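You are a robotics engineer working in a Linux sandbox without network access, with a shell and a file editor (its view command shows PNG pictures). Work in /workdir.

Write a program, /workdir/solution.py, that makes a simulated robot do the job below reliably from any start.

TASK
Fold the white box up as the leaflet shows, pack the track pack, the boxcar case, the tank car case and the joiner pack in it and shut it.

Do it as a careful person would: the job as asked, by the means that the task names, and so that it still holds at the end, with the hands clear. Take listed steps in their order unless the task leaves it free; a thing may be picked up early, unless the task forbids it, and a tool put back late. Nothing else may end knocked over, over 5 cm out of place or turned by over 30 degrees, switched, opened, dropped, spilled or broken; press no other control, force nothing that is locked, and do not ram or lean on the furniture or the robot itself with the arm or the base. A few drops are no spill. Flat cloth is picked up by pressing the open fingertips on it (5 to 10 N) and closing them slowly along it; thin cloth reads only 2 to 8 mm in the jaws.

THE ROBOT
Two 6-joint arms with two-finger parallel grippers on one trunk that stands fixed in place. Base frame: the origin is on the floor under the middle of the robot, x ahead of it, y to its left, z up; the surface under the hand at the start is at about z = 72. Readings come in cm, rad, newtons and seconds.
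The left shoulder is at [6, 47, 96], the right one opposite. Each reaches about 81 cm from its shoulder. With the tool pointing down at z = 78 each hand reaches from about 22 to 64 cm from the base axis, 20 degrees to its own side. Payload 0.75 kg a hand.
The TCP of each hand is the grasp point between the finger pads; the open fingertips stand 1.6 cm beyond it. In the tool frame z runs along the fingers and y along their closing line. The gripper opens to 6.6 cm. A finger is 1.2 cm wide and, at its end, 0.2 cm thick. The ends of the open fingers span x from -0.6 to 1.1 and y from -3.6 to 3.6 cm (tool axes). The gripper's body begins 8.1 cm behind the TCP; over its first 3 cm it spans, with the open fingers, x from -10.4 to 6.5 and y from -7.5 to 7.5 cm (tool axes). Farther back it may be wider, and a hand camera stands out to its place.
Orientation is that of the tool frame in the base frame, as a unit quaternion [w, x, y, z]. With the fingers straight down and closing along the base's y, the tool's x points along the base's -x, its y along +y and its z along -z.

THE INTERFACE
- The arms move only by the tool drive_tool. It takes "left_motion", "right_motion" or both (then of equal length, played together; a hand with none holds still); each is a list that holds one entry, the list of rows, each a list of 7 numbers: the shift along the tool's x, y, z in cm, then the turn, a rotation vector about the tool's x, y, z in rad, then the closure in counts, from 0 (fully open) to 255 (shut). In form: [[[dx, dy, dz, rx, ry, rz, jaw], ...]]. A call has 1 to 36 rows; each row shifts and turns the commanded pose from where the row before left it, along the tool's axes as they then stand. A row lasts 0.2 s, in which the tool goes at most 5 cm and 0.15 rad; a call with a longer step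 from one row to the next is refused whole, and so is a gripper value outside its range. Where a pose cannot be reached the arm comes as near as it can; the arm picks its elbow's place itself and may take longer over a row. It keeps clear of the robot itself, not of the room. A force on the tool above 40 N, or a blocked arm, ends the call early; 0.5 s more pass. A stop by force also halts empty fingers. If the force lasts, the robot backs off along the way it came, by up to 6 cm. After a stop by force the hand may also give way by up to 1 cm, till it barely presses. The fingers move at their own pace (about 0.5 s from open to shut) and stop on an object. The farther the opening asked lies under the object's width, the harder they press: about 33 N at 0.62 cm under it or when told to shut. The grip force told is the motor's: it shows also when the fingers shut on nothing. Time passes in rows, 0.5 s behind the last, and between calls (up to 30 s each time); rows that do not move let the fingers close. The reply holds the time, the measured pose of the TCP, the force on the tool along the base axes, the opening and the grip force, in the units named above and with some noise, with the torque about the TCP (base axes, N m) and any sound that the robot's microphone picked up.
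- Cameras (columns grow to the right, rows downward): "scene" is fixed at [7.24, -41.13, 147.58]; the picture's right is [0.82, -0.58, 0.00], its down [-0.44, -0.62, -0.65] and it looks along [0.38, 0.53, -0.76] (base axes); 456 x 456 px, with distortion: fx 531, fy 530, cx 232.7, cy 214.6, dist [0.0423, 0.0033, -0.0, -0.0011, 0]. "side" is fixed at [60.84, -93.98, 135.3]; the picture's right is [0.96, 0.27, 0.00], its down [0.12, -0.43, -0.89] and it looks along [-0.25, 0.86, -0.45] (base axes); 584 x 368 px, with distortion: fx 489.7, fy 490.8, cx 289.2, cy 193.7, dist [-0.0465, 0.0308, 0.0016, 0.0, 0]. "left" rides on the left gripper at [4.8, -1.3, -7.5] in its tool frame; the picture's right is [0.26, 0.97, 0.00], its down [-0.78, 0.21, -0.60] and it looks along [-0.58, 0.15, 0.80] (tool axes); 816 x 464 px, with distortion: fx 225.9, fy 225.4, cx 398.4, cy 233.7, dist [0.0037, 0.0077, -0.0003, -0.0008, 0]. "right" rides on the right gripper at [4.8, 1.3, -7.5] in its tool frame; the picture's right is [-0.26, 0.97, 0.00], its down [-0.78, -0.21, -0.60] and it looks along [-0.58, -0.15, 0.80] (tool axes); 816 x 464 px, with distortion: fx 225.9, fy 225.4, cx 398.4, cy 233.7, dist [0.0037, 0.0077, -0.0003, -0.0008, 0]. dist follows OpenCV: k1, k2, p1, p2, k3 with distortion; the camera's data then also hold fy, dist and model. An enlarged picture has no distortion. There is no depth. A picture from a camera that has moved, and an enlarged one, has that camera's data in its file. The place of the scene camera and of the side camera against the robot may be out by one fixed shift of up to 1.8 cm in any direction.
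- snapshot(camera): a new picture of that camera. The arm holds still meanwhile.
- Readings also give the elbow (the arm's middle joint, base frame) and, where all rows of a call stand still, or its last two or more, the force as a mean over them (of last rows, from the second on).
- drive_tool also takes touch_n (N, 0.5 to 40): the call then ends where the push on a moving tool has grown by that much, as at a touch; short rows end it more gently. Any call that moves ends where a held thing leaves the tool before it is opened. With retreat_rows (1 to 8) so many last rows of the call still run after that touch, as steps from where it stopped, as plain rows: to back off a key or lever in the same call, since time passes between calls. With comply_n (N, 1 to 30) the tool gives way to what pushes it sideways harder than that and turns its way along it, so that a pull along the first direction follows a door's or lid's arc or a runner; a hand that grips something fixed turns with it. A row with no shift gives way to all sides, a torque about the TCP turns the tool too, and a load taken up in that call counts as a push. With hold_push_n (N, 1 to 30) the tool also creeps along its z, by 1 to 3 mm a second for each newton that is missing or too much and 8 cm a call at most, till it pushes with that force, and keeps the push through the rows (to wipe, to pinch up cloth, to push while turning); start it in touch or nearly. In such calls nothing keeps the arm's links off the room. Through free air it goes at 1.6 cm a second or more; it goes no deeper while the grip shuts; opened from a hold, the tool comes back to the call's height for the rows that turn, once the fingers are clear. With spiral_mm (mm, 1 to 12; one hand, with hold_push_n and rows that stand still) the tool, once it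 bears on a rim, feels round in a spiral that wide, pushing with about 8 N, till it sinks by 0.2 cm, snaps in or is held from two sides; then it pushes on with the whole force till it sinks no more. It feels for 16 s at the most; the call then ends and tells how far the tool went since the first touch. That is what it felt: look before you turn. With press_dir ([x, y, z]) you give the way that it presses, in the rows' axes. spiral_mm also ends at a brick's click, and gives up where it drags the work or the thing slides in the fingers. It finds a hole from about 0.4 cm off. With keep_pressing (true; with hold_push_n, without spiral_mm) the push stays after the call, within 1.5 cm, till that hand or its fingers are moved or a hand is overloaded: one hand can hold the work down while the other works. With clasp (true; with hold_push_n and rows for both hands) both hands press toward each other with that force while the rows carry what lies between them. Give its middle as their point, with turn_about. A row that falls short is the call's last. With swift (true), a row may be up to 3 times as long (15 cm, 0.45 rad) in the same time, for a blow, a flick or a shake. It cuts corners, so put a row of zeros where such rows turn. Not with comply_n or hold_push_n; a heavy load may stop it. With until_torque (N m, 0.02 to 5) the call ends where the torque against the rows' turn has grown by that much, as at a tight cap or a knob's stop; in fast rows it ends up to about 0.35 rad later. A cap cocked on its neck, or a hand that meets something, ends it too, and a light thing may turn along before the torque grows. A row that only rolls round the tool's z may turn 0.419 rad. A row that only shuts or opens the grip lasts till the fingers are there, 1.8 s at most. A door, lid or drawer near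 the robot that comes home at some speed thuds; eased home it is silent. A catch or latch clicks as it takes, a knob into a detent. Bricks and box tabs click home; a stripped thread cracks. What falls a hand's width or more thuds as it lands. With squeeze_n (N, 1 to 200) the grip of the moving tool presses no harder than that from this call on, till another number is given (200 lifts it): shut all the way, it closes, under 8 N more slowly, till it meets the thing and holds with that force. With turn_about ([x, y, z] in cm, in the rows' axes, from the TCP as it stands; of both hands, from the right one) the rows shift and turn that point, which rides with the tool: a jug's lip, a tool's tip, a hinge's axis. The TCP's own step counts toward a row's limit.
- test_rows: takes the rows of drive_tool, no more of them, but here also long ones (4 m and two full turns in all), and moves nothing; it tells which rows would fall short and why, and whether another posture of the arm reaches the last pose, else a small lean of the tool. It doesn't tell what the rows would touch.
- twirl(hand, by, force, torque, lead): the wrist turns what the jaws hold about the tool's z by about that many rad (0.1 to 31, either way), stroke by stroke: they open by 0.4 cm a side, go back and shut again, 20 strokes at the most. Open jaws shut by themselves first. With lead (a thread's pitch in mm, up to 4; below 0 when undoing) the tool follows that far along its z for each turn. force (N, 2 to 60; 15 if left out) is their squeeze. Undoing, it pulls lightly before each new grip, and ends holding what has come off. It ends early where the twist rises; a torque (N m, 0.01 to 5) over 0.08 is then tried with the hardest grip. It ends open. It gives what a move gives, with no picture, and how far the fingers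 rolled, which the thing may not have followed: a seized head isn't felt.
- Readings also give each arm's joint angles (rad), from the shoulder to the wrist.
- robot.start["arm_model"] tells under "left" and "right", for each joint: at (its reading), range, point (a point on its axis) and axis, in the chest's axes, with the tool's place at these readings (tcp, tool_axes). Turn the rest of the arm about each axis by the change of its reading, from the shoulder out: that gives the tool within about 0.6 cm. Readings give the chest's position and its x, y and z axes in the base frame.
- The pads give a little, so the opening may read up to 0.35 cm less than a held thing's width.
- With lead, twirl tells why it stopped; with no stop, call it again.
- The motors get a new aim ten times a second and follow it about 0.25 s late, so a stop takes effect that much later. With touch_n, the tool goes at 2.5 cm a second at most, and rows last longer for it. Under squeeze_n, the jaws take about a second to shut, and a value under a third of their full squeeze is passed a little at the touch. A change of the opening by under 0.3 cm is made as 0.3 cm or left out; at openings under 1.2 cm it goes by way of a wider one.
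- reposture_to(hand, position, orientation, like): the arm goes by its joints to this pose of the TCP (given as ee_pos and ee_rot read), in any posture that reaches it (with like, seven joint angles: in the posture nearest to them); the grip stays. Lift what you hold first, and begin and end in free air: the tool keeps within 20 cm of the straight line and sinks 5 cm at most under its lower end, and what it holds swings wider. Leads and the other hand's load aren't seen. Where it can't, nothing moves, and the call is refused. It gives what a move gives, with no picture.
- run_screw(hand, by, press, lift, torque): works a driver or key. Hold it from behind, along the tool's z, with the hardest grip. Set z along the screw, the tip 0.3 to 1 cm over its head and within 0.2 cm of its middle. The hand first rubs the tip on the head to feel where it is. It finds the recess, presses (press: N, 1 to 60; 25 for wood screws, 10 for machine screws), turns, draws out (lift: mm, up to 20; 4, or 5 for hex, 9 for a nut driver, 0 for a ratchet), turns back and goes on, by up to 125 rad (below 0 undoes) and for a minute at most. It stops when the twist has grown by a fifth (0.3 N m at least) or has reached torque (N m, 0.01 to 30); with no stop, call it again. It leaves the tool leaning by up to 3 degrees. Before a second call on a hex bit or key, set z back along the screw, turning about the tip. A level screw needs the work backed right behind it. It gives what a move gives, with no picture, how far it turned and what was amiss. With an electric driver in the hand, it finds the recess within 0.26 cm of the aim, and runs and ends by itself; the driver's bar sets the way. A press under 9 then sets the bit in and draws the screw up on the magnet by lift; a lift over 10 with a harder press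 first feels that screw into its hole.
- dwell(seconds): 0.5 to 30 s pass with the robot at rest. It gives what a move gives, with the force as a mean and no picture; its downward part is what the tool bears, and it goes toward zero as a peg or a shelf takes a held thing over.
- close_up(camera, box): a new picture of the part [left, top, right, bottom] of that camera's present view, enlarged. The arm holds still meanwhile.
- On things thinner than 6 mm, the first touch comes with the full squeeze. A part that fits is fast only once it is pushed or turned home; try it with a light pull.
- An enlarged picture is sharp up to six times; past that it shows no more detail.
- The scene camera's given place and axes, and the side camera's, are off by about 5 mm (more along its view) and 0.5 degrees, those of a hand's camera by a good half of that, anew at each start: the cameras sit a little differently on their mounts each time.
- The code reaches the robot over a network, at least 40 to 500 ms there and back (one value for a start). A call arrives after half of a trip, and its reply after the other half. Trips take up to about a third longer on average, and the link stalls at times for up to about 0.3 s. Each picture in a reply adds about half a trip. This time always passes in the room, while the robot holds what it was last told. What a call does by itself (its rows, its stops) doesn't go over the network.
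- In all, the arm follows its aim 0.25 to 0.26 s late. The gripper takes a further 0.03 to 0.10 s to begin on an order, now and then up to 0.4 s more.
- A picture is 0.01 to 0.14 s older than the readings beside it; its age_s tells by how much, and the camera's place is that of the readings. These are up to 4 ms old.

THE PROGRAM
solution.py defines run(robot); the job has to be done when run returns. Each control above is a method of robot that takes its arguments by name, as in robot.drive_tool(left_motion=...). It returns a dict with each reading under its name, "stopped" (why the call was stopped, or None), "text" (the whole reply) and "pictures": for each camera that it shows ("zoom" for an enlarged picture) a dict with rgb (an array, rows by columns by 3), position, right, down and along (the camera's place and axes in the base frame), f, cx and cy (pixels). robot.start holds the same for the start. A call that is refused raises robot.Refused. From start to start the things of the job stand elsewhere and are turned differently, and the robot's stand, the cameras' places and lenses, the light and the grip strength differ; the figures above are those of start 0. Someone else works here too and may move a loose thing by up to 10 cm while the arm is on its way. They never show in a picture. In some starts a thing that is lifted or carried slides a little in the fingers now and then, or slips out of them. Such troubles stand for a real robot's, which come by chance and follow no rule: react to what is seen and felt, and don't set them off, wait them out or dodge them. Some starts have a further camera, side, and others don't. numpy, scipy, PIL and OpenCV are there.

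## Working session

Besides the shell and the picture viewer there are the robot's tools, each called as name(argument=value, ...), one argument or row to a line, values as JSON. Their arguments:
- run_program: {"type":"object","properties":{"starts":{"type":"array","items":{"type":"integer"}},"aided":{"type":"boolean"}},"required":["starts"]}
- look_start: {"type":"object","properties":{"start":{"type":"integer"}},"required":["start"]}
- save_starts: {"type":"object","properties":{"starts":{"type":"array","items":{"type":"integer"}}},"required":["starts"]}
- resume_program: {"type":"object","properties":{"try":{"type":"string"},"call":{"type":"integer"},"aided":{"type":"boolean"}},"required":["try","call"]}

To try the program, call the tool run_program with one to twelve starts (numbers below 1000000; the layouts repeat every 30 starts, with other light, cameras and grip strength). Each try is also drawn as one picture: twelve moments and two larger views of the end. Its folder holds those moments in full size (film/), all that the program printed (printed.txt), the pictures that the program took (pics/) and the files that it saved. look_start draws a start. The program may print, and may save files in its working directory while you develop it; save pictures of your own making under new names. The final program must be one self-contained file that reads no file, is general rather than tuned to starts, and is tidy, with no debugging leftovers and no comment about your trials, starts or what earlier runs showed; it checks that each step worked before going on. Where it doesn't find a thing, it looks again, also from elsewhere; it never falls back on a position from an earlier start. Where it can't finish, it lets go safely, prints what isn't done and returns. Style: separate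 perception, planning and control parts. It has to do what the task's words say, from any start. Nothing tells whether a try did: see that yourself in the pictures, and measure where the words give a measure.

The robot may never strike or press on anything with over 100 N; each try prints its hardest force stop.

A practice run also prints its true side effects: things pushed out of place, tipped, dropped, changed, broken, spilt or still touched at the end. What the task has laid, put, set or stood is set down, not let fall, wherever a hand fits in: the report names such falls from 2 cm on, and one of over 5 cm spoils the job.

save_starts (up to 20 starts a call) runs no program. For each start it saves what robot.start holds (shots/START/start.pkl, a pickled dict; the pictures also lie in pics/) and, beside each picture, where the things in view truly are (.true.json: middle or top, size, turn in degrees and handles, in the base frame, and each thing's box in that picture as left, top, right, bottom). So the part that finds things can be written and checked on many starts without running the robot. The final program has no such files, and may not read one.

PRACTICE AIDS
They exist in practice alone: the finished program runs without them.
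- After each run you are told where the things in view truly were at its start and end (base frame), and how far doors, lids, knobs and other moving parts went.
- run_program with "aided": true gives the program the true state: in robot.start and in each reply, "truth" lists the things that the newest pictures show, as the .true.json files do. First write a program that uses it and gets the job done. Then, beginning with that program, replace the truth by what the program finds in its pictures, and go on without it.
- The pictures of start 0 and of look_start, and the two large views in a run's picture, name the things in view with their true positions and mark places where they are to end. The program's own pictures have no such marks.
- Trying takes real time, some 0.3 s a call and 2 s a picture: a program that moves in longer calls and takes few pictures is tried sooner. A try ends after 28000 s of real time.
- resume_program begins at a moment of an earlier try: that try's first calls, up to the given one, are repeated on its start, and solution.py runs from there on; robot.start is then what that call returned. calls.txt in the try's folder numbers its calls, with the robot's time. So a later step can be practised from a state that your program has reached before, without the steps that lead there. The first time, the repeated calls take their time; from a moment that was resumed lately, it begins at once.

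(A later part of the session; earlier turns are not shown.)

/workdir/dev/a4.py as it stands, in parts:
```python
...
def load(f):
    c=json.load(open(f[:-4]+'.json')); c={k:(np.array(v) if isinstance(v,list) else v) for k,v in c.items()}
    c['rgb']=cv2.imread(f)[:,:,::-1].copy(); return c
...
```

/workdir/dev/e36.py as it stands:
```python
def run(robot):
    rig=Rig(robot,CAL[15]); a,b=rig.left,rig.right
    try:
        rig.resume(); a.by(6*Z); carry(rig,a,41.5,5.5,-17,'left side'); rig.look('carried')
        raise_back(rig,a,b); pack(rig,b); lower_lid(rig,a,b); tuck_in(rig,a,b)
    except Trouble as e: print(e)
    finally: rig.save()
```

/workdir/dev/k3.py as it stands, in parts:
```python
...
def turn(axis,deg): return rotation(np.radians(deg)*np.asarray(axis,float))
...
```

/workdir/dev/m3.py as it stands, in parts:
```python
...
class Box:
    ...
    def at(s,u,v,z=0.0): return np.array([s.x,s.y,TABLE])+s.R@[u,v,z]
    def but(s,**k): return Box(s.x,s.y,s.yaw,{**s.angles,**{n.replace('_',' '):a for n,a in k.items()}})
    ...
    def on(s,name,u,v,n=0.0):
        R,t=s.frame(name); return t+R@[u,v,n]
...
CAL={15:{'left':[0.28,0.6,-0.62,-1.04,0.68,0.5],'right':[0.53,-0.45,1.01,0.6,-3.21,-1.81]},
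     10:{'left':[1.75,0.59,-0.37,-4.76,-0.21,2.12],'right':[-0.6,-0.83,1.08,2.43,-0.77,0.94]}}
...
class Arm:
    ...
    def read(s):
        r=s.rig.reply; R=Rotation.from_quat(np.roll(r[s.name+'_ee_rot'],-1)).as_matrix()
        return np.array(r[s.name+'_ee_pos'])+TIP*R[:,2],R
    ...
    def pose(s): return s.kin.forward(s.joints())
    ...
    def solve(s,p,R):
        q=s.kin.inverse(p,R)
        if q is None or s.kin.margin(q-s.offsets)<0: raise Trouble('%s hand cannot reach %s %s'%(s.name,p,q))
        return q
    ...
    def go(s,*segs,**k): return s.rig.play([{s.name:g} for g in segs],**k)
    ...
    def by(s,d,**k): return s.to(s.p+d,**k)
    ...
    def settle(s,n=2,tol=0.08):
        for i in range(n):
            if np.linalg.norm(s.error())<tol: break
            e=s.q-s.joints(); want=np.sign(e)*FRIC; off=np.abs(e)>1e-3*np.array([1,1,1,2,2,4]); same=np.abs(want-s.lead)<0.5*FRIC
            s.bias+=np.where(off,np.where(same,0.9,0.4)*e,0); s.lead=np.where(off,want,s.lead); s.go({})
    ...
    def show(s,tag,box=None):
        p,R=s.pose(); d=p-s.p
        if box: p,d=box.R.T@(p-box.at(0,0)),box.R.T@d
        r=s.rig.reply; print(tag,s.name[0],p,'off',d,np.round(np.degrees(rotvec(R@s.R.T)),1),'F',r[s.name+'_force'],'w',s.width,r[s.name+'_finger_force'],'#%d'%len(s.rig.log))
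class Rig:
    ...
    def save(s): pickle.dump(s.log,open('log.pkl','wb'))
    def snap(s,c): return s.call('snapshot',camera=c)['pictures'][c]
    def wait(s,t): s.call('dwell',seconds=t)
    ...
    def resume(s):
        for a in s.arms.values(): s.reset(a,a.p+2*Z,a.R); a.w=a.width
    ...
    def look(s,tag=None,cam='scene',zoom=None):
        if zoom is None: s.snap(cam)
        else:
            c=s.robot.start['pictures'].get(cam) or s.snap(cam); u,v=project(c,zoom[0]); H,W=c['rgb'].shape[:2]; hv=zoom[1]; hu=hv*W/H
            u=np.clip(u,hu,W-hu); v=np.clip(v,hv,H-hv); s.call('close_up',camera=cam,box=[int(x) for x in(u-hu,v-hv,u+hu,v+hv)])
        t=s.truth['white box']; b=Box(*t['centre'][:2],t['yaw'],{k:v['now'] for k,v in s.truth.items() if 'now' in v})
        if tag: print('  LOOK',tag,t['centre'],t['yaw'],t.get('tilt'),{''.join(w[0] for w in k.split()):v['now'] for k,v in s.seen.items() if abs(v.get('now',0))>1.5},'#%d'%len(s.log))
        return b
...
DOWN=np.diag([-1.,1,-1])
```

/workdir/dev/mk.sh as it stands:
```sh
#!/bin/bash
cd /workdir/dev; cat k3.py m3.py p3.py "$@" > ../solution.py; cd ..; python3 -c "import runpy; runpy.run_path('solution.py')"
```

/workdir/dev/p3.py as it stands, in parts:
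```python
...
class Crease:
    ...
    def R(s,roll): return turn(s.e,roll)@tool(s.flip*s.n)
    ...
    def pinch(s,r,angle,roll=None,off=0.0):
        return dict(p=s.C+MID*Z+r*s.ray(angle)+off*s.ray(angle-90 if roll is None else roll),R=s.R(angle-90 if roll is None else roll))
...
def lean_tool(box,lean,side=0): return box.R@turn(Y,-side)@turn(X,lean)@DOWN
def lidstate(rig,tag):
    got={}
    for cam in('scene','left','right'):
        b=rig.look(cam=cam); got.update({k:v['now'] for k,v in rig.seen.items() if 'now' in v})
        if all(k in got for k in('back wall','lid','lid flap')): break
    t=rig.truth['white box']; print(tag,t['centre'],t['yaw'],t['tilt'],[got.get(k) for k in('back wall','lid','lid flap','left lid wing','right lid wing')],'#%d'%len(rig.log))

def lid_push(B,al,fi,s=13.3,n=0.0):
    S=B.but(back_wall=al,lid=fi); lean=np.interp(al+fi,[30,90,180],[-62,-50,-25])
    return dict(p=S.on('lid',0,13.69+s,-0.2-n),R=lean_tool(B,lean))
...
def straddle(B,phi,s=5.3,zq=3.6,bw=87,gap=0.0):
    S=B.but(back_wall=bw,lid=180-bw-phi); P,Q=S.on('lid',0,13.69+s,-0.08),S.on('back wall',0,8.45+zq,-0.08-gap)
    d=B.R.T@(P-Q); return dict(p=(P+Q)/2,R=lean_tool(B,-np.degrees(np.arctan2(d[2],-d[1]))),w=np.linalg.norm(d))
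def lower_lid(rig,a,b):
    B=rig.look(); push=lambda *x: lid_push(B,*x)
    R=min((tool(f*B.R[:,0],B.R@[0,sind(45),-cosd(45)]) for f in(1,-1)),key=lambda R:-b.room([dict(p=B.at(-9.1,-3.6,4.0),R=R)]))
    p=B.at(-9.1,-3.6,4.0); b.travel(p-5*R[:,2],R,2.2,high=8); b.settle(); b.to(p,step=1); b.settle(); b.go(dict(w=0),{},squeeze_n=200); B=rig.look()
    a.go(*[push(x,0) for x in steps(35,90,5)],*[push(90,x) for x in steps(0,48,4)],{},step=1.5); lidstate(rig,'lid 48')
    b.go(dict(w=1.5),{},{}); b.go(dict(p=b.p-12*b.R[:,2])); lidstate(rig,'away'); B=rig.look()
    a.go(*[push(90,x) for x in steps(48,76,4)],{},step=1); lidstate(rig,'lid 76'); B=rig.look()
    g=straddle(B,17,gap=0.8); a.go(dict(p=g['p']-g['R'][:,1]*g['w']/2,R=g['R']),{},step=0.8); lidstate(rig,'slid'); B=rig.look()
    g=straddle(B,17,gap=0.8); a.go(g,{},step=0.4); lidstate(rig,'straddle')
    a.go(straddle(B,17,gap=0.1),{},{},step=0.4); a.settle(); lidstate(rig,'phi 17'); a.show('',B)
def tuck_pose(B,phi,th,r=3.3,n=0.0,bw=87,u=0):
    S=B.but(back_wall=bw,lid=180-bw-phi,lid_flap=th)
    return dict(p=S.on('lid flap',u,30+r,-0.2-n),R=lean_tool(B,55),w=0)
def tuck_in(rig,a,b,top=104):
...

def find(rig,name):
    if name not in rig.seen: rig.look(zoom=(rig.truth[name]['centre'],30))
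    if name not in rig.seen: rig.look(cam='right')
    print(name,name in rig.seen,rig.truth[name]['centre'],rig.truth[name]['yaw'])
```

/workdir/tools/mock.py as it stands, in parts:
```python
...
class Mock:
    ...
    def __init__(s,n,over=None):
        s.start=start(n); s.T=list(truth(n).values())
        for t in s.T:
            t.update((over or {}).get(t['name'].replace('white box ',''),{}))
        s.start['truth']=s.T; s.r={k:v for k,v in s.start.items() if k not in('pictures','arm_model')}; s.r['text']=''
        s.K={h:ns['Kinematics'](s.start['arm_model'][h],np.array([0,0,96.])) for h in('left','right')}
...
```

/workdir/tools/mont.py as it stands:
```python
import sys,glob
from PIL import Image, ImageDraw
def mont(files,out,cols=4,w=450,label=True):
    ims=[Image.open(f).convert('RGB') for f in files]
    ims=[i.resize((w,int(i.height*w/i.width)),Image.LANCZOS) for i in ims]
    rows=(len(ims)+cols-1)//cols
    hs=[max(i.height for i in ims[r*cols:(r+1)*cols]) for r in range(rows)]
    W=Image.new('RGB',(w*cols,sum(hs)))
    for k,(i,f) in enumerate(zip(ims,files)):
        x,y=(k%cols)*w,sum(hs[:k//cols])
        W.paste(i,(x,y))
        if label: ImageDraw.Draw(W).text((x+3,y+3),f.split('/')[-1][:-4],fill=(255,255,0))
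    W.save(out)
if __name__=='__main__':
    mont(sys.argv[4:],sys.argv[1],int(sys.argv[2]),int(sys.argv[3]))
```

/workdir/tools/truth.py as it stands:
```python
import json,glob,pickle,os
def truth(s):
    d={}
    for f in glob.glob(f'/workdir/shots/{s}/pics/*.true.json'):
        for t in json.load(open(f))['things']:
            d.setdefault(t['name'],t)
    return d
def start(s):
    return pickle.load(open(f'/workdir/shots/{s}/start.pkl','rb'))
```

```bash
cd /workdir; python3 tools/mont.py pics/t.png 4 380 runs/057_start15/pics/{610,629,647,648,666,682,685,687}_scene.png; python3 - <<'E'
import pickle
L=pickle.load(open('/workdir/runs/057_start15/log.pkl','rb'))
for i,l in enumerate(L,1):
    T=l['reply'].get('truth')
    if T and 35<i<140: print(i,[(t['name'][:6],t['centre'],t['yaw']) for t in T if t['name'] in('white box','tank car case','track pack')])
E
```

```text
36 [('white ', [41.8, 5.2, 72.1], -19.0), ('track ', [42.5, -18.4, 73.5], -91.0), ('tank c', [35.5, -18.0, 73.6], -97.0)]
37 [('white ', [41.8, 5.2, 72.1], -19.0), ('track ', [42.5, -18.4, 73.5], -91.0), ('tank c', [35.5, -18.0, 73.6], -97.0)]
38 [('white ', [41.8, 5.2, 72.1], -19.0), ('track ', [42.5, -18.4, 73.5], -91.0), ('tank c', [35.5, -18.0, 73.6], -97.0)]
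39 [('white ', [41.8, 5.2, 72.1], -19.0), ('track ', [42.5, -18.4, 73.5], -91.0), ('tank c', [35.5, -18.0, 73.6], -97.0)]
40 [('white ', [41.8, 5.2, 72.1], -19.0), ('track ', [42.5, -18.4, 73.5], -91.0), ('tank c', [35.5, -18.0, 73.6], -97.0)]
41 [('white ', [41.8, 5.2, 72.1], -19.0), ('track ', [42.5, -18.4, 73.5], -91.0), ('tank c', [35.5, -18.0, 73.6], -97.0)]
42 [('white ', [41.8, 5.2, 72.1], -19.0), ('track ', [42.5, -18.4, 73.5], -91.0), ('tank c', [35.5, -18.0, 73.6], -97.0)]
43 [('white ', [41.8, 5.2, 72.1], -19.0), ('track ', [42.5, -18.4, 73.5], -91.0), ('tank c', [35.5, -18.0, 73.6], -97.0)]
44 [('white ', [41.8, 5.2, 72.1], -19.0), ('track ', [42.5, -18.4, 73.5], -91.0), ('tank c', [35.5, -18.0, 73.6], -97.0)]
45 [('white ', [41.8, 5.2, 72.1], -19.0), ('track ', [42.5, -18.4, 73.5], -91.0), ('tank c', [35.5, -18.0, 73.6], -97.0)]
46 [('white ', [41.8, 5.2, 72.1], -19.0), ('track ', [42.5, -18.4, 73.5], -91.0), ('tank c', [35.5, -18.0, 73.6], -97.0)]
47 [('white ', [41.8, 5.2, 72.1], -19.0), ('track ', [42.5, -18.4, 73.5], -91.0), ('tank c', [35.5, -18.0, 73.6], -97.0)]
48 [('white ', [41.8, 5.2, 72.1], -19.0), ('track ', [42.5, -18.4, 73.5], -91.0), ('tank c', [35.5, -18.0, 73.6], -97.0)]
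49 [('white ', [41.8, 5.2, 72.1], -19.0), ('track ', [42.5, -18.4, 73.5], -91.0), ('tank c', [35.5, -18.0, 73.6], -97.0)]
50 [('white ', [41.8, 5.2, 72.1], -19.0), ('track ', [42.5, -18.4, 73.5], -91.0), ('tank c', [35.5, -18.0, 73.6], -97.0)]
51 [('white ', [41.8, 5.2, 72.1], -19.0), ('track ', [42.5, -18.4, 73.5], -91.0), ('tank c', [35.5, -18.0, 73.6], -97.0)]
52 [('white ', [41.8, 5.2, 72.1], -19.0), ('track ', [42.5, -18.4, 73.5], -91.0), ('tank c', [35.5, -18.0, 73.6], -97.0)]
53 [('white ', [41.8, 5.2, 72.1], -19.0), ('track ', [42.5, -18.4, 73.5], -91.0), ('tank c', [35.5, -18.0, 73.6], -97.0)]
54 [('white ', [41.9, 5.3, 72.1], -19.0), ('track ', [42.5, -18.4, 73.5], -91.0), ('tank c', [35.5, -18.0, 73.6], -97.0)]
55 [('white ', [41.9, 5.3, 72.1], -19.0), ('track ', [42.5, -18.4, 73.5], -91.0), ('tank c', [35.5, -18.0, 73.6], -97.0)]
56 [('white ', [41.9, 5.3, 72.1], -19.0), ('track ', [42.5, -18.4, 73.5], -91.0), ('tank c', [35.5, -18.0, 73.6], -97.0)]
57 [('white ', [41.9, 5.3, 72.1], -19.0), ('track ', [42.5, -18.4, 73.5], -91.0), ('tank c', [35.5, -18.0, 73.6], -97.0)]
58 [('white ', [41.9, 5.3, 72.1], -19.0), ('track ', [42.5, -18.4, 73.5], -91.0), ('tank c', [35.5, -18.0, 73.6], -97.0)]
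59 [('white ', [41.9, 5.3, 72.1], -19.0), ('track ', [42.5, -18.4, 73.5], -91.0), ('tank c', [35.5, -18.0, 73.6], -97.0)]
60 [('white ', [41.9, 5.3, 72.1], -19.0), ('track ', [42.5, -18.4, 73.5], -91.0), ('tank c', [37.8, -16.1, 73.6], -95.0)]
61 [('white ', [41.9, 5.3, 72.1], -19.0), ('track ', [42.5, -18.4, 73.5], -91.0), ('tank c', [37.8, -16.1, 73.6], -95.0)]
62 [('white ', [41.9, 5.3, 72.1], -19.0), ('track ', [42.5, -18.4, 73.5], -91.0), ('tank c', [37.8, -16.1, 73.6], -95.0)]
63 [('white ', [41.9, 5.3, 72.1], -19.0), ('track ', [42.5, -18.4, 73.5], -91.0), ('tank c', [37.9, -15.9, 73.6], -95.0)]
64 [('white ', [41.9, 5.3, 72.1], -19.0), ('track ', [42.5, -18.4, 73.5], -91.0), ('tank c', [38.1, -15.8, 73.6], -94.0)]
65 [('white ', [41.9, 5.3, 72.1], -19.0), ('track ', [42.5, -18.4, 73.5], -91.0), ('tank c', [38.1, -15.7, 73.6], -94.0)]
66 [('white ', [41.9, 5.3, 72.1], -19.0), ('track ', [42.5, -18.4, 73.5], -91.0), ('tank c', [37.9, -15.9, 73.6], -95.0)]
67 [('white ', [41.9, 5.3, 72.1], -19.0), ('track ', [42.5, -18.4, 73.5], -91.0), ('tank c', [37.9, -15.9, 73.6], -95.0)]
68 [('white ', [41.9, 5.3, 72.1], -19.0), ('track ', [42.5, -18.4, 73.5], -91.0), ('tank c', [37.9, -15.9, 73.6], -95.0)]
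69 [('white ', [41.9, 5.3, 72.1], -19.0), ('track ', [42.5, -18.4, 73.5], -91.0), ('tank c', [37.9, -15.9, 73.6], -95.0)]
70 [('white ', [41.9, 5.3, 72.1], -19.0), ('track ', [42.5, -18.4, 73.5], -91.0), ('tank c', [37.9, -15.9, 73.6], -95.0)]
71 [('white ', [41.9, 5.3, 72.1], -19.0), ('track ', [42.5, -18.4, 73.5], -91.0), ('tank c', [37.9, -15.9, 73.6], -95.0)]
72 [('white ', [41.9, 5.2, 72.1], -20.0), ('track ', [42.5, -18.4, 73.5], -91.0), ('tank c', [37.9, -15.9, 73.6], -95.0)]
73 [('white ', [41.9, 5.1, 72.1], -20.0), ('track ', [42.5, -18.4, 73.5], -91.0), ('tank c', [37.9, -15.9, 73.6], -95.0)]
74 [('white ', [41.8, 5.0, 72.1], -20.0), ('track ', [42.5, -18.4, 73.5], -91.0), ('tank c', [37.9, -15.9, 73.6], -95.0)]
75 [('white ', [41.7, 4.9, 72.1], -20.0), ('track ', [42.5, -18.4, 73.5], -91.0), ('tank c', [37.9, -15.9, 73.6], -95.0)]
76 [('white ', [41.7, 4.9, 72.1], -20.0), ('track ', [42.5, -18.4, 73.5], -91.0), ('tank c', [37.9, -15.9, 73.6], -95.0)]
77 [('white ', [41.7, 4.9, 72.1], -20.0), ('track ', [42.5, -18.4, 73.5], -91.0), ('tank c', [37.9, -15.9, 73.6], -95.0)]
78 [('white ', [41.7, 4.9, 72.1], -20.0), ('track ', [42.5, -18.4, 73.5], -91.0), ('tank c', [37.9, -15.9, 73.6], -95.0)]
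79 [('white ', [41.7, 4.9, 72.1], -20.0), ('track ', [42.5, -18.4, 73.5], -91.0), ('tank c', [37.9, -15.9, 73.6], -95.0)]
80 [('white ', [41.7, 4.9, 72.1], -20.0), ('track ', [42.5, -18.4, 73.5], -91.0), ('tank c', [37.9, -15.9, 73.6], -95.0)]
81 [('white ', [41.7, 4.9, 72.1], -20.0), ('track ', [42.5, -18.4, 73.5], -91.0), ('tank c', [37.9, -15.9, 73.6], -95.0)]
82 [('white ', [41.7, 4.9, 72.1], -20.0), ('track ', [42.5, -18.4, 73.5], -91.0), ('tank c', [37.9, -15.9, 73.6], -95.0)]
83 [('white ', [41.7, 4.9, 72.1], -20.0), ('track ', [42.5, -18.4, 73.5], -91.0), ('tank c', [37.9, -15.9, 73.6], -95.0)]
84 [('white ', [41.7, 4.9, 72.1], -20.0), ('track ', [42.5, -18.4, 73.5], -91.0), ('tank c', [37.9, -15.9, 73.6], -95.0)]
85 [('white ', [41.7, 4.9, 72.1], -20.0), ('track ', [42.5, -18.4, 73.5], -91.0), ('tank c', [37.9, -15.9, 73.6], -95.0)]
86 [('white ', [41.7, 4.9, 72.1], -20.0), ('track ', [42.5, -18.4, 73.5], -91.0), ('tank c', [37.9, -15.9, 73.6], -95.0)]
87 [('white ', [41.7, 4.9, 72.1], -20.0), ('track ', [42.5, -18.4, 73.5], -91.0), ('tank c', [37.9, -15.9, 73.6], -95.0)]
88 [('white ', [41.7, 4.9, 72.1], -20.0), ('track ', [42.5, -18.4, 73.5], -91.0), ('tank c', [37.9, -15.9, 73.6], -95.0)]
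89 [('white ', [41.7, 4.9, 72.1], -20.0), ('track ', [42.5, -18.4, 73.5], -91.0), ('tank c', [37.9, -15.9, 73.6], -95.0)]
90 [('white ', [41.7, 4.8, 72.1], -20.0), ('track ', [42.5, -18.4, 73.5], -91.0), ('tank c', [37.9, -15.9, 73.6], -95.0)]
91 [('white ', [41.7, 4.8, 72.1], -20.0), ('track ', [42.5, -18.4, 73.5], -91.0), ('tank c', [37.9, -15.9, 73.6], -95.0)]
92 [('white ', [41.6, 4.7, 72.1], -20.0), ('track ', [42.5, -18.4, 73.5], -91.0), ('tank c', [37.9, -15.9, 73.6], -95.0)]
93 [('white ', [41.6, 4.7, 72.1], -20.0), ('track ', [42.5, -18.4, 73.5], -91.0), ('tank c', [37.9, -15.9, 73.6], -95.0)]
94 [('white ', [41.6, 4.7, 72.1], -20.0), ('track ', [42.5, -18.4, 73.5], -91.0), ('tank c', [37.9, -15.9, 73.6], -95.0)]
95 [('white ', [41.6, 4.7, 72.1], -20.0), ('track ', [42.5, -18.4, 73.5], -91.0), ('tank c', [37.9, -15.9, 73.6], -95.0)]
96 [('white ', [41.6, 4.7, 72.1], -20.0), ('track ', [42.5, -18.4, 73.5], -91.0), ('tank c', [37.9, -15.9, 73.6], -95.0)]
97 [('white ', [41.6, 4.7, 72.1], -20.0), ('track ', [42.5, -18.4, 73.5], -91.0), ('tank c', [37.9, -15.9, 73.6], -95.0)]
98 [('white ', [41.6, 4.7, 72.1], -20.0), ('track ', [42.5, -18.4, 73.5], -91.0), ('tank c', [37.9, -15.9, 73.6], -95.0)]
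99 [('white ', [41.6, 4.7, 72.1], -20.0), ('track ', [42.5, -18.4, 73.5], -91.0), ('tank c', [37.9, -15.9, 73.6], -95.0)]
100 [('white ', [41.6, 4.7, 72.1], -20.0), ('track ', [42.5, -18.4, 73.5], -91.0), ('tank c', [37.9, -15.9, 73.6], -95.0)]
101 [('white ', [41.6, 4.7, 72.1], -20.0), ('track ', [42.5, -18.4, 73.5], -91.0), ('tank c', [37.8, -15.9, 73.8], -95.0)]
102 [('white ', [41.6, 4.7, 72.1], -20.0), ('track ', [42.4, -18.3, 73.5], -91.0), ('tank c', [37.8, -15.9, 73.6], -95.0)]
103 [('white ', [40.5, 19.0, 72.1], -26.0), ('track ', [37.4, 4.4, 78.4], -109.0), ('tank c', [37.6, -15.9, 73.6], -96.0)]
104 [('white ', [40.1, 20.5, 72.1], -27.0), ('track ', [36.6, 6.0, 78.4], -110.0), ('tank c', [37.6, -15.9, 73.6], -96.0)]
105 [('white ', [40.1, 20.5, 72.1], -27.0), ('track ', [36.6, 6.4, 78.8], -110.0), ('tank c', [37.6, -15.9, 73.6], -96.0)]
106 [('white ', [40.1, 20.5, 72.1], -27.0), ('track ', [36.8, 6.6, 80.0], -111.0), ('tank c', [37.6, -15.9, 73.6], -96.0)]
107 [('white ', [40.1, 20.5, 72.1], -27.0), ('track ', [37.0, 7.0, 75.6], -111.0), ('tank c', [37.6, -15.9, 73.6], -96.0)]
108 [('white ', [40.1, 20.6, 72.1], -27.0), ('track ', [37.1, 7.1, 75.6], -111.0), ('tank c', [37.6, -15.9, 73.6], -96.0)]
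109 [('white ', [40.2, 20.7, 72.1], -27.0), ('track ', [37.1, 7.1, 75.6], -111.0), ('tank c', [37.6, -15.9, 73.6], -96.0)]
110 [('white ', [40.2, 20.7, 72.1], -27.0), ('track ', [37.1, 7.1, 75.6], -111.0), ('tank c', [37.6, -15.9, 73.6], -96.0)]
111 [('white ', [40.2, 20.7, 72.1], -27.0), ('track ', [37.1, 7.1, 75.6], -111.0), ('tank c', [37.6, -15.9, 73.6], -96.0)]
112 [('white ', [40.2, 20.7, 72.1], -27.0), ('track ', [37.1, 7.1, 75.6], -111.0), ('tank c', [37.6, -15.9, 73.6], -96.0)]
113 [('white ', [40.2, 20.7, 72.1], -27.0), ('track ', [37.1, 7.1, 75.6], -111.0), ('tank c', [37.6, -15.9, 73.6], -96.0)]
114 [('white ', [40.2, 20.7, 72.1], -27.0), ('track ', [37.1, 7.1, 75.6], -111.0), ('tank c', [37.6, -15.9, 73.6], -96.0)]
115 [('white ', [40.2, 20.7, 72.1], -27.0), ('track ', [37.1, 7.1, 75.6], -111.0), ('tank c', [37.6, -15.9, 73.6], -96.0)]
116 [('white ', [40.2, 20.7, 72.1], -27.0), ('track ', [37.1, 7.1, 75.6], -111.0), ('tank c', [37.6, -15.9, 73.6], -96.0)]
117 [('white ', [40.2, 20.7, 72.1], -27.0), ('track ', [37.1, 7.1, 75.6], -111.0), ('tank c', [37.6, -15.9, 73.6], -96.0)]
118 [('white ', [40.2, 20.7, 72.1], -27.0), ('track ', [37.1, 7.1, 75.6], -111.0), ('tank c', [37.6, -15.9, 73.6], -96.0)]
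119 [('white ', [40.2, 20.7, 72.1], -27.0), ('track ', [37.1, 7.1, 75.6], -111.0), ('tank c', [37.6, -15.9, 73.6], -96.0)]
120 [('white ', [40.2, 20.7, 72.1], -27.0), ('track ', [37.1, 7.1, 75.6], -111.0), ('tank c', [37.6, -15.9, 73.6], -96.0)]
121 [('white ', [40.0, 20.7, 72.1], -28.0), ('track ', [37.0, 7.0, 75.6], -110.0), ('tank c', [37.6, -15.9, 73.6], -96.0)]
122 [('white ', [40.0, 20.7, 72.1], -28.0), ('track ', [37.0, 7.0, 75.6], -110.0), ('tank c', [37.6, -15.9, 73.6], -96.0)]
123 [('white ', [39.9, 20.7, 72.1], -28.0), ('track ', [36.9, 7.0, 75.6], -110.0), ('tank c', [37.6, -15.9, 73.6], -96.0)]
124 [('white ', [39.9, 20.7, 72.1], -28.0), ('track ', [36.9, 6.9, 75.6], -110.0), ('tank c', [37.6, -15.9, 73.6], -96.0)]
125 [('white ', [39.9, 20.7, 72.1], -28.0), ('track ', [36.9, 6.9, 75.6], -110.0), ('tank c', [37.6, -15.9, 73.6], -96.0)]
126 [('white ', [39.9, 20.7, 72.1], -28.0), ('track ', [36.9, 6.9, 75.6], -110.0), ('tank c', [37.6, -15.9, 73.6], -96.0)]
127 [('white ', [39.6, 20.4, 72.1], -26.0), ('track ', [36.8, 6.7, 75.6], -111.0), ('tank c', [37.6, -15.9, 73.6], -96.0)]
128 [('white ', [39.6, 20.4, 72.1], -26.0), ('track ', [36.8, 6.7, 75.6], -111.0), ('tank c', [37.6, -15.9, 73.6], -96.0)]
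129 [('white ', [39.6, 20.4, 72.1], -26.0), ('track ', [36.8, 6.7, 75.6], -111.0), ('tank c', [37.6, -15.9, 73.6], -96.0)]
130 [('white ', [39.5, 20.2, 72.1], -26.0), ('track ', [36.7, 6.5, 75.6], -112.0), ('tank c', [37.6, -15.9, 73.6], -96.0)]
131 [('white ', [39.5, 20.2, 72.1], -26.0), ('track ', [36.7, 6.5, 75.6], -112.0), ('tank c', [37.6, -15.9, 73.6], -96.0)]
132 [('white ', [39.5, 20.2, 72.1], -26.0), ('track ', [36.7, 6.5, 75.6], -112.0), ('tank c', [37.6, -15.9, 73.6], -96.0)]
133 [('white ', [39.5, 20.3, 72.1], -26.0), ('track ', [36.7, 6.5, 75.6], -112.0), ('tank c', [37.6, -15.9, 73.6], -96.0)]
134 [('white ', [39.5, 20.3, 72.1], -26.0), ('track ', [36.7, 6.5, 75.6], -112.0), ('tank c', [37.6, -15.9, 73.6], -96.0)]
135 [('white ', [39.5, 20.3, 72.1], -26.0), ('track ', [36.7, 6.5, 75.6], -112.0), ('tank c', [37.6, -15.9, 73.6], -96.0)]
136 [('white ', [40.2, 21.4, 72.1], -26.0), ('track ', [36.7, 6.3, 72.9], -115.0), ('tank c', [37.6, -15.9, 73.6], -96.0)]
137 [('white ', [40.2, 21.4, 72.1], -26.0), ('track ', [36.7, 6.3, 72.9], -115.0), ('tank c', [37.6, -15.9, 73.6], -96.0)]
138 [('white ', [40.4, 21.5, 72.1], -26.0), ('track ', [36.7, 6.3, 72.9], -115.0), ('tank c', [37.6, -15.9, 73.6], -96.0)]
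139 [('white ', [40.4, 21.5, 72.1], -26.0), ('track ', [36.7, 6.3, 72.9], -115.0), ('tank c', [37.6, -15.9, 73.6], -96.0)]
```

View /workdir/pics/t.png

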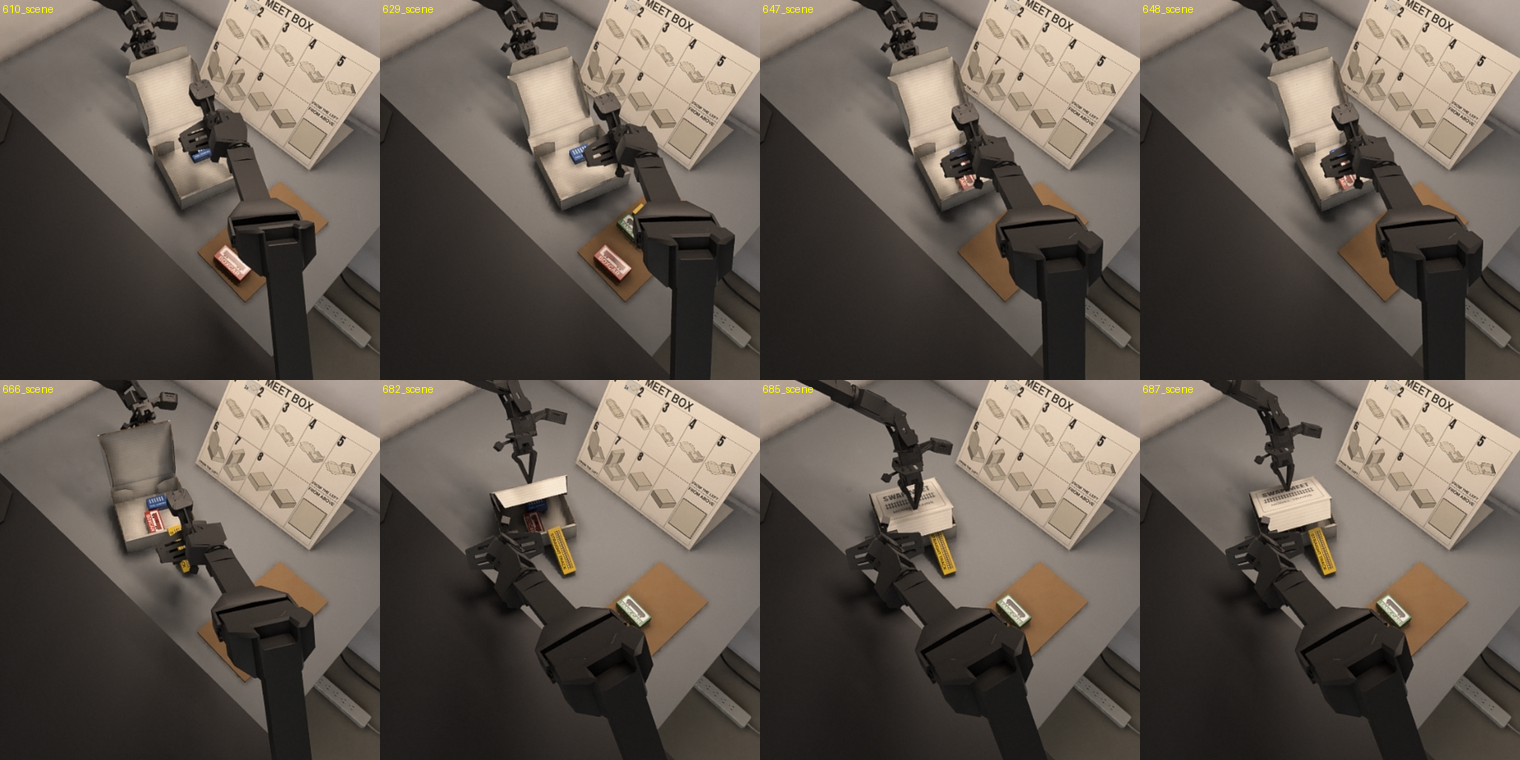

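```bash
cd /workdir
python3 - <<'E'
s=open('/workdir/dev/p3.py').read()
a=s.index("    g=straddle(B,17,gap=0.8); a.go(dict(p="); b=s.index('def tuck_pose')
s=s[:a]+'''    g=straddle(B,19); P=g['p']-g['R'][:,1]*g['w']/2; at=lambda lean,w: dict(p=P+lean_tool(B,lean)[:,1]*w/2,R=lean_tool(B,lean),w=w)
    a.go(at(-8,0),{},step=0.8); lidstate(rig,'slid'); a.go(at(-8,6.55),{},step=0.4); lidstate(rig,'open'); B=rig.look()
    g=straddle(B,19); P=g['p']-g['R'][:,1]*g['w']/2
    a.go(at(-20,6.55),at(-30,6.55),{},ang=0.05); lidstate(rig,'straddle')
    a.go(straddle(B,19,gap=0.1),{},{},step=0.4); a.settle(); lidstate(rig,'phi 19'); a.show('',B)
'''+s[b:]
s=s.replace("R=lean_tool(B,55),w=0)","R=lean_tool(B,40),w=0)")
open('/workdir/dev/p3.py','w').write(s)
open('/workdir/dev/e38.py','w').write('''def run(robot):
    rig=Rig(robot,CAL[15]); a,b=rig.left,rig.right
    try:
        rig.resume(); B=rig.look(); a.go(lid_push(B,35,0,n=1.0),{},{})
        lower_lid(rig,a,b); tuck_in(rig,a,b)
    except Trouble as e: print(e)
    finally: rig.save()
''')
E
dev/mk.sh e38.py; sed -n '644,650p' runs/057_start15/calls.txt | cut -c1-120; wc -l runs/057_start15/calls.txt; python3 tools/mock.py 15 "{'white box':{'centre':[41.6,4.7,72.1],'yaw':-20},'back wall':{'now':87},'lid':{'now':69},'lid flap':{'now':54}}" 2>&1 | cut -c1-120 | grep -v '^ [rl]' | tail -4
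```

```text
644 1037.2 s drive_tool
645 1041.8 s drive_tool
646 1042.5 s drive_tool
647 1043.3 s drive_tool
648 1044.9 s drive_tool
649 1044.9 s snapshot
650 1049.0 s drive_tool
657 runs/057_start15/calls.txt
phi 19 [41.6, 4.7, 72.1] -20 0 [87, None, None, None, None] #48
from 87 93.0 0.0
right hand cannot reach [45.03 14.11 99.08] None
mock time 41.800000000000004
```

resume_program(
  try="057_start15",
  call=592,
  aided=true,
)

```text
start 15: the program ran to its end; ended at 1082 s after 75 calls; force stops 1, the hardest at 42 N; side effects: none; picture: runs/058_start15/film.png
truly, at the start (base frame, cm): white box middle [36.1, 13.2, 72.1], turned 12.0 degrees; track pack middle [42.5, -18.4, 73.5], turned -91.0 degrees; white box inside top [36.1, 13.4, 72.2], turned 12.0 degrees; boxcar case middle [28.5, -17.6, 73.6], turned -90.0 degrees; tank car case middle [35.5, -18.0, 73.6], turned -97.0 degrees; joiner pack middle [49.4, -18.8, 73.6], turned -99.0 degrees; packing board middle [39.0, -18.2, 72.3], turned -93.0 degrees; white box front wall middle [38.4, 2.4, 72.1], turned to -0.0 degrees (shut 90.0, open 0.0); white box left side middle [24.6, 10.9, 72.1], turned to -0.0 degrees (shut 90.0, open 0.0); white box wall top middle [38.9, -0.4, 72.1], turned to -0.0 degrees (shut 90.0, open 0.0); white box left front ear middle [26.9, 0.0, 72.1], turned to -0.0 degrees (shut 90.0, open 0.0); white box back wall middle [33.8, 24.1, 72.1], turned to -0.0 degrees (shut 90.0, open 0.0); white box right side middle [47.6, 15.6, 72.1], turned to -0.0 degrees (shut 90.0, open 0.0); white box inner wall middle [39.5, -3.1, 72.1], turned to 0.0 degrees (shut 90.0, open 0.0); white box left back ear middle [22.4, 21.6, 72.1], turned to 0.0 degrees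 (shut 90.0, open 0.0); white box right front ear middle [49.8, 4.7, 72.1], turned to -0.0 degrees (shut 90.0, open 0.0)
truly, at the end (base frame, cm): white box middle [42.9, 6.4, 72.1], turned -23.0 degrees; track pack middle [42.5, -18.4, 73.5], turned -91.0 degrees; white box inside top [42.9, 6.5, 72.2], turned -23.0 degrees; boxcar case middle [41.8, 4.3, 73.2], turned -112.0 degrees; tank car case middle [37.9, -15.9, 73.6], turned -95.0 degrees; joiner pack middle [46.2, 9.5, 73.2], turned -22.0 degrees; white box lid flap middle [40.0, -0.5, 78.3], turned to 93.0 degrees (shut 90.0, open 0.0); white box wall top middle [39.7, -1.3, 77.3], turned to 91.2 degrees (shut 90.0, open 0.0); white box lid middle [43.2, 7.1, 78.9], turned to 81.7 degrees (shut 90.0, open 0.0); white box inner wall middle [39.8, -1.0, 74.7], turned to 88.0 degrees (shut 90.0, open 0.0); white box front wall middle [39.6, -1.5, 74.7], turned to 89.5 degrees (shut 90.0, open 0.0); white box left lid wing middle [35.1, 9.6, 77.0], turned to 98.1 degrees (shut 90.0, open 0.0); white box right lid wing middle [50.7, 3.1, 77.0], turned to 98.4 degrees (shut 90.0, open 0.0); white box back wall middle [46.2, 14.3, 74.7], turned to 87.0 degrees (shut 90.0, open 0.0); white box left side middle [34.5, 9.9, 74.7], turned to 90.2 degrees (shut 90.0, open 0.0); white box left back ear middle [40.2, 16.4, 74.7], turned to 89.5 degrees (shut 90.0, open 0.0)
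truly, parts that move: white box front wall turns from 90 (shut) to 0 (open) degrees: -0 at the start, -0 to 90.4 on the way, 89.5 at the end; white box left side turns from 90 (shut) to 0 (open) degrees: -0 at the start, -0 to 90.2 on the way, 90.2 at the end; white box wall top turns from 90 (shut) to 0 (open) degrees: -0 at the start, -0 to 91.7 on the way, 91.2 at the end; white box left front ear turns from 90 (shut) to 0 (open) degrees: -0 at the start, -0 to -0 on the way, -0 at the end; white box back wall turns from 90 (shut) to 0 (open) degrees: -0 at the start, -0.5 to 90.5 on the way, 87 at the end; white box right side turns from 90 (shut) to 0 (open) degrees: -0 at the start, -0 to 90.5 on the way, 90.5 at the end; white box inner wall turns from 90 (shut) to 0 (open) degrees: 0 at the start, 0 to 88.1 on the way, 88 at the end; white box left back ear turns from 90 (shut) to 0 (open) degrees: 0 at the start, 0 to 90.5 on the way, 89.5 at the end
lid 48 [41.4, 4.6, 72.1] -21.0 0 [90.5, 45.4, 53.5, 98.9, 99.1] #16
away [41.4, 4.5, 72.1] -21.0 0 [90.5, 45.3, 46.3, 98.9, 99.1] #19
lid 76 [41.4, 4.4, 72.1] -21.0 0 [90.5, 74.0, 46.3, 98.9, 99.1] #22
slid [41.6, 5.2, 72.1] -21.0 0 [86.5, 76.6, 46.3, 98.8, 99.0] #25
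open [41.4, 4.6, 72.1] -21.0 0 [88.1, 74.3, 46.3, 98.8, 99.0] #27
straddle [41.5, 4.6, 72.1] -21.0 0 [87.7, 69.7, 46.3, 98.8, 99.0] #30
phi 19 [41.4, 4.6, 72.1] -21.0 0 [88.7, 70.2, 46.3, 98.8, 99.0] #34
 l [-0.03  6.3   5.32] off [-0.03  0.02 -0.07] [ 0.1  0.1 -0.4] F [-9.1, 5.1, 3.1] w 6.14 0.0 #34
from 88.7 21.200000000000003 46.3
touch [41.4, 4.6, 72.1] -21.0 0 [89.4, 69.2, 46.3, 98.8, 99.0] #39
 r [ 0.16 -9.69  9.99] off [ 0.16  0.02 -0.01] [-0.2 -0.4  0. ] F [-4.4, -4.5, 4.4] w 0.0 24.8 #39
(20, 70) [41.4, 4.7, 72.1] -21.0 0 [86.3, 73.6, 64.5, 98.8, 99.0] #43
 r [-0.15 -8.87  8.49] off [-0.15  0.01 -0.  ] [0.3 0.3 0.3] F [0.9, -0.3, 0.7] w 0.0 25.1 #43
(19, 85) [41.4, 4.6, 72.1] -20.0 0 [86.3, 74.0, 82.3, 98.8, 99.0] #47
 r [-0.   -8.08  7.67] off [-0.    0.14 -0.02] [ 0.1 -0.3  0.1] F [4.9, 4.9, -5.2] w 0.0 25.4 #47
(19, 104) [41.5, 4.6, 72.1] -20.0 0 [86.2, 73.8, 99.5, 98.8, 99.0] #51
 r [ 0.03 -7.13  7.22] off [ 0.03  0.05 -0.13] [-0.1  0.  -0.3] F [6.0, 6.4, -3.5] w 0.0 24.8 #51
(14, 104) [41.5, 4.6, 72.1] -20.0 0 [86.3, 74.4, 97.7, 98.8, 99.0] #54
 r [-0.06 -7.32  5.93] off [-0.06 -0.02 -0.02] [ 0.3 -0.  -0.3] F [0.2, 1.3, 3.0] w 0.0 25.4 #54
(11.5, 100) [41.5, 4.6, 72.1] -20.0 0 [86.5, 76.6, 95.9, 98.8, 99.0] #56
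 r [-0.04 -7.51  5.27] off [-0.04  0.03  0.  ] [ 0.1  0.2 -0.2] F [-1.5, -0.6, 4.9] w 0.0 24.9 #56
10 [41.5, 4.6, 72.1] -20.0 0 [90.5, 72.6, 100.6, 98.7, 99.0] #59
 l [0.2  6.04 5.34] off [ 0.2  -0.07  0.35] [-0.3 -0.3 -0.4] F [-4.1, 3.8, 1.6] w 5.86 0.3 #59
out [41.5, 4.2, 72.1] -21.0 0 [87.3, 73.2, 59.3, 98.7, 99.0] #61
0 [41.8, 4.2, 72.1] -21.0 0 [86.4, 76.3, 49.1, 98.7, 98.9] #63
 l [0.69 6.21 5.8 ] off [0.69 0.14 1.27] [-1.1 -0.9  0.4] F [-7.2, 9.6, 13.8] w 5.57 0.0 #63
pressed [42.4, 5.1, 72.1] -22.0 0 [87.2, 85.9, 114.4, 98.1, 98.4] #66
left off [42.3, 5.3, 72.1] -21.0 0 [87.2, 85.1, 113.0, 98.1, None] #69
up [42.9, 6.4, 72.1] -23.0 0 [87.0, 81.7, 93.0, 98.1, 98.4] #71
end [42.9, 6.4, 72.1] -23.0 0 [87.0, 81.7, 93.0, 98.1, 98.4] #75
```

```bash
cd /workdir; ls runs/058_start15/pics/*.png | xargs -n1 basename | tr '\n' ' '; ls runs/058_start15/film; python3 tools/mont.py pics/t.png 2 700 runs/058_start15/pics/*_right.png runs/058_start15/film/11*.png
```

```text
652_scene.png 654_scene.png 663_scene.png 665_scene.png 668_scene.png 669_scene.png 671_scene.png 672_scene.png 674_scene.png 676_scene.png 677_scene.png 679_scene.png 683_scene.png 684_scene.png 688_scene.png 692_scene.png 696_scene.png 700_scene.png 703_scene.png 705_scene.png 706_right.png 708_scene.png 710_scene.png 712_scene.png 715_scene.png 718_scene.png 720_scene.png 724_scene.png 00_784s.png
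01_919s.png
02_976s.png
03_987s.png
04_989s.png
05_995s.png
06_1001s.png
07_1017s.png
08_1025s.png
09_1028s.png
10_1047s.png
11_1082s.png
```

View /workdir/pics/t.png

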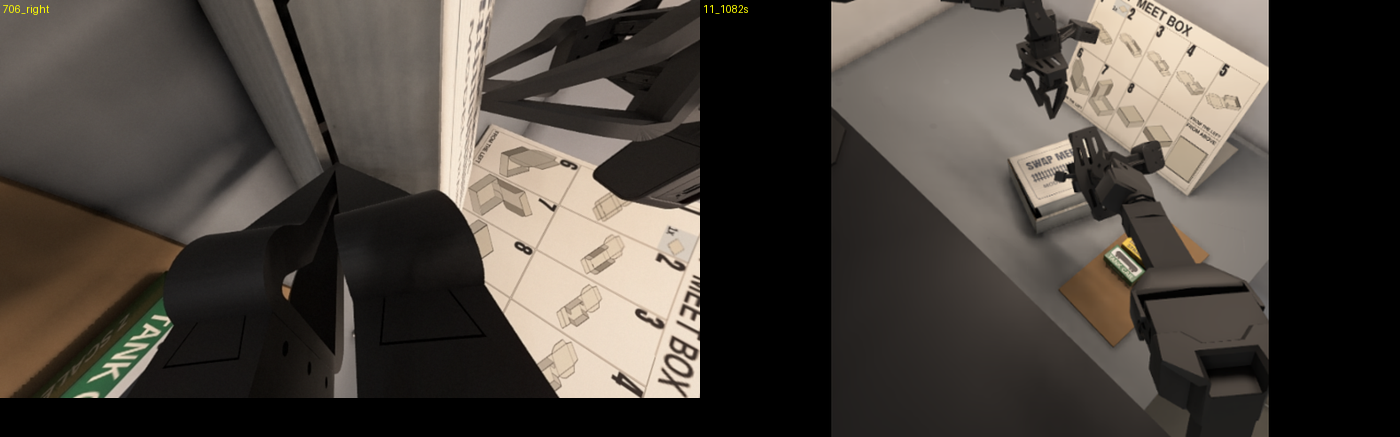

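```bash
cd /workdir
python3 - <<'E'
s=open('/workdir/dev/p3.py').read()
a=s.index("def tuck_pose"); b=s.index('def find')
s=s[:a]+'''def vee(B,phi,th,a=3.0,r=2.8,u=0,side=0,bw=86.3,extra=0.0):
    S=B.but(back_wall=bw,lid=180-bw-phi,lid_flap=th); P,Q=S.on('lid',u,30-a,-0.08),S.on('lid flap',u,30+r,-0.08)
    d=B.R.T@(P-Q); R=B.R@turn(X,np.degrees(np.arctan2(d[2],d[1])))@turn(Y,-side)@DOWN
    return dict(p=(P+Q)/2,R=R,w=np.linalg.norm(d)+extra)
def tuck_in(rig,a,b,top=105):
    B=rig.look(); t=B.angles; bw=t['back wall']; phi=180-bw-t['lid']; th=t['lid flap']; print('from',bw,phi,th)
    g=vee(B,phi,th,bw=bw); b.go(dict(p=b.p+4*Z)); b.go(dict(q=b.solve(g['p']-5*g['R'][:,2],g['R']),w=g['w']),dict(p=g['p']-1.5*g['R'][:,2]),{},{}); b.settle()
    b.go(g,{},step=0.5); lidstate(rig,'touch'); b.show('',B)
    for f,x in((19,70),(19,87),(19,top),(15,top),(11.5,top-3)):
        b.go(vee(B,f,x),{},{},step=0.3); b.settle(); lidstate(rig,str((f,x))); b.show('',B)
    rig.snap('right')
    P=b.p+b.R[:,1]*b.w/2; at=lambda lean,w,dz=0: dict(p=P-lean_tool(B,lean)[:,1]*w/2+dz*Z,R=lean_tool(B,lean),w=w)
    b.go(at(12,4.6),at(0,6.5),{},step=0.5,ang=0.06); lidstate(rig,'opened')
    b.go(at(0,6.5,-2.7),dict(F=-6*Z),{},{},step=0.4); lidstate(rig,'pressed'); b.show('',B); rig.wait(10)
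    a.go(dict(p=a.p-5*a.R[:,2]),step=0.7); lidstate(rig,'left off')
    b.go(dict(F=0*Z),dict(p=b.p+3*Z),step=0.4); lidstate(rig,'up'); b.by(8*Z); a.by(10*Z); rig.wait(30); lidstate(rig,'end'); rig.snap('right'); rig.snap('left')
'''+s[b:]
s=s.replace("b.go(dict(w=1.5),{},{}); b.go(dict(p=b.p-12*b.R[:,2]))","b.go(dict(w=1.5),{},{}); b.go(dict(p=b.p-3*b.R[:,2]),dict(p=b.p-3*b.R[:,2]+B.R@[-2,-12,1]))")
open('/workdir/dev/p3.py','w').write(s)
s=open('/workdir/tools/mock.py').read()
s=s.replace("        s.start['truth']=s.T;","        for k,v in (over or {}).items():\n            if 'now' in v and not any(t['name']=='white box '+k for t in s.T): s.T.append(dict(name='white box '+k,**v))\n        s.start['truth']=s.T;")
open('/workdir/tools/mock.py','w').write(s)
E
dev/mk.sh e38.py; python3 tools/mock.py 15 "{'white box':{'centre':[41.6,4.7,72.1],'yaw':-20},'back wall':{'now':87},'lid':{'now':71},'lid flap':{'now':54}}" 2>&1 | cut -c1-120 | grep -v '^ [rl]' | tail -4
```

```text
left off [41.6, 4.7, 72.1] -20 0 [87, 71, 54, None, None] #70
up [41.6, 4.7, 72.1] -20 0 [87, 71, 54, None, None] #72
end [41.6, 4.7, 72.1] -20 0 [87, 71, 54, None, None] #76
mock time 127.40000000000002
```

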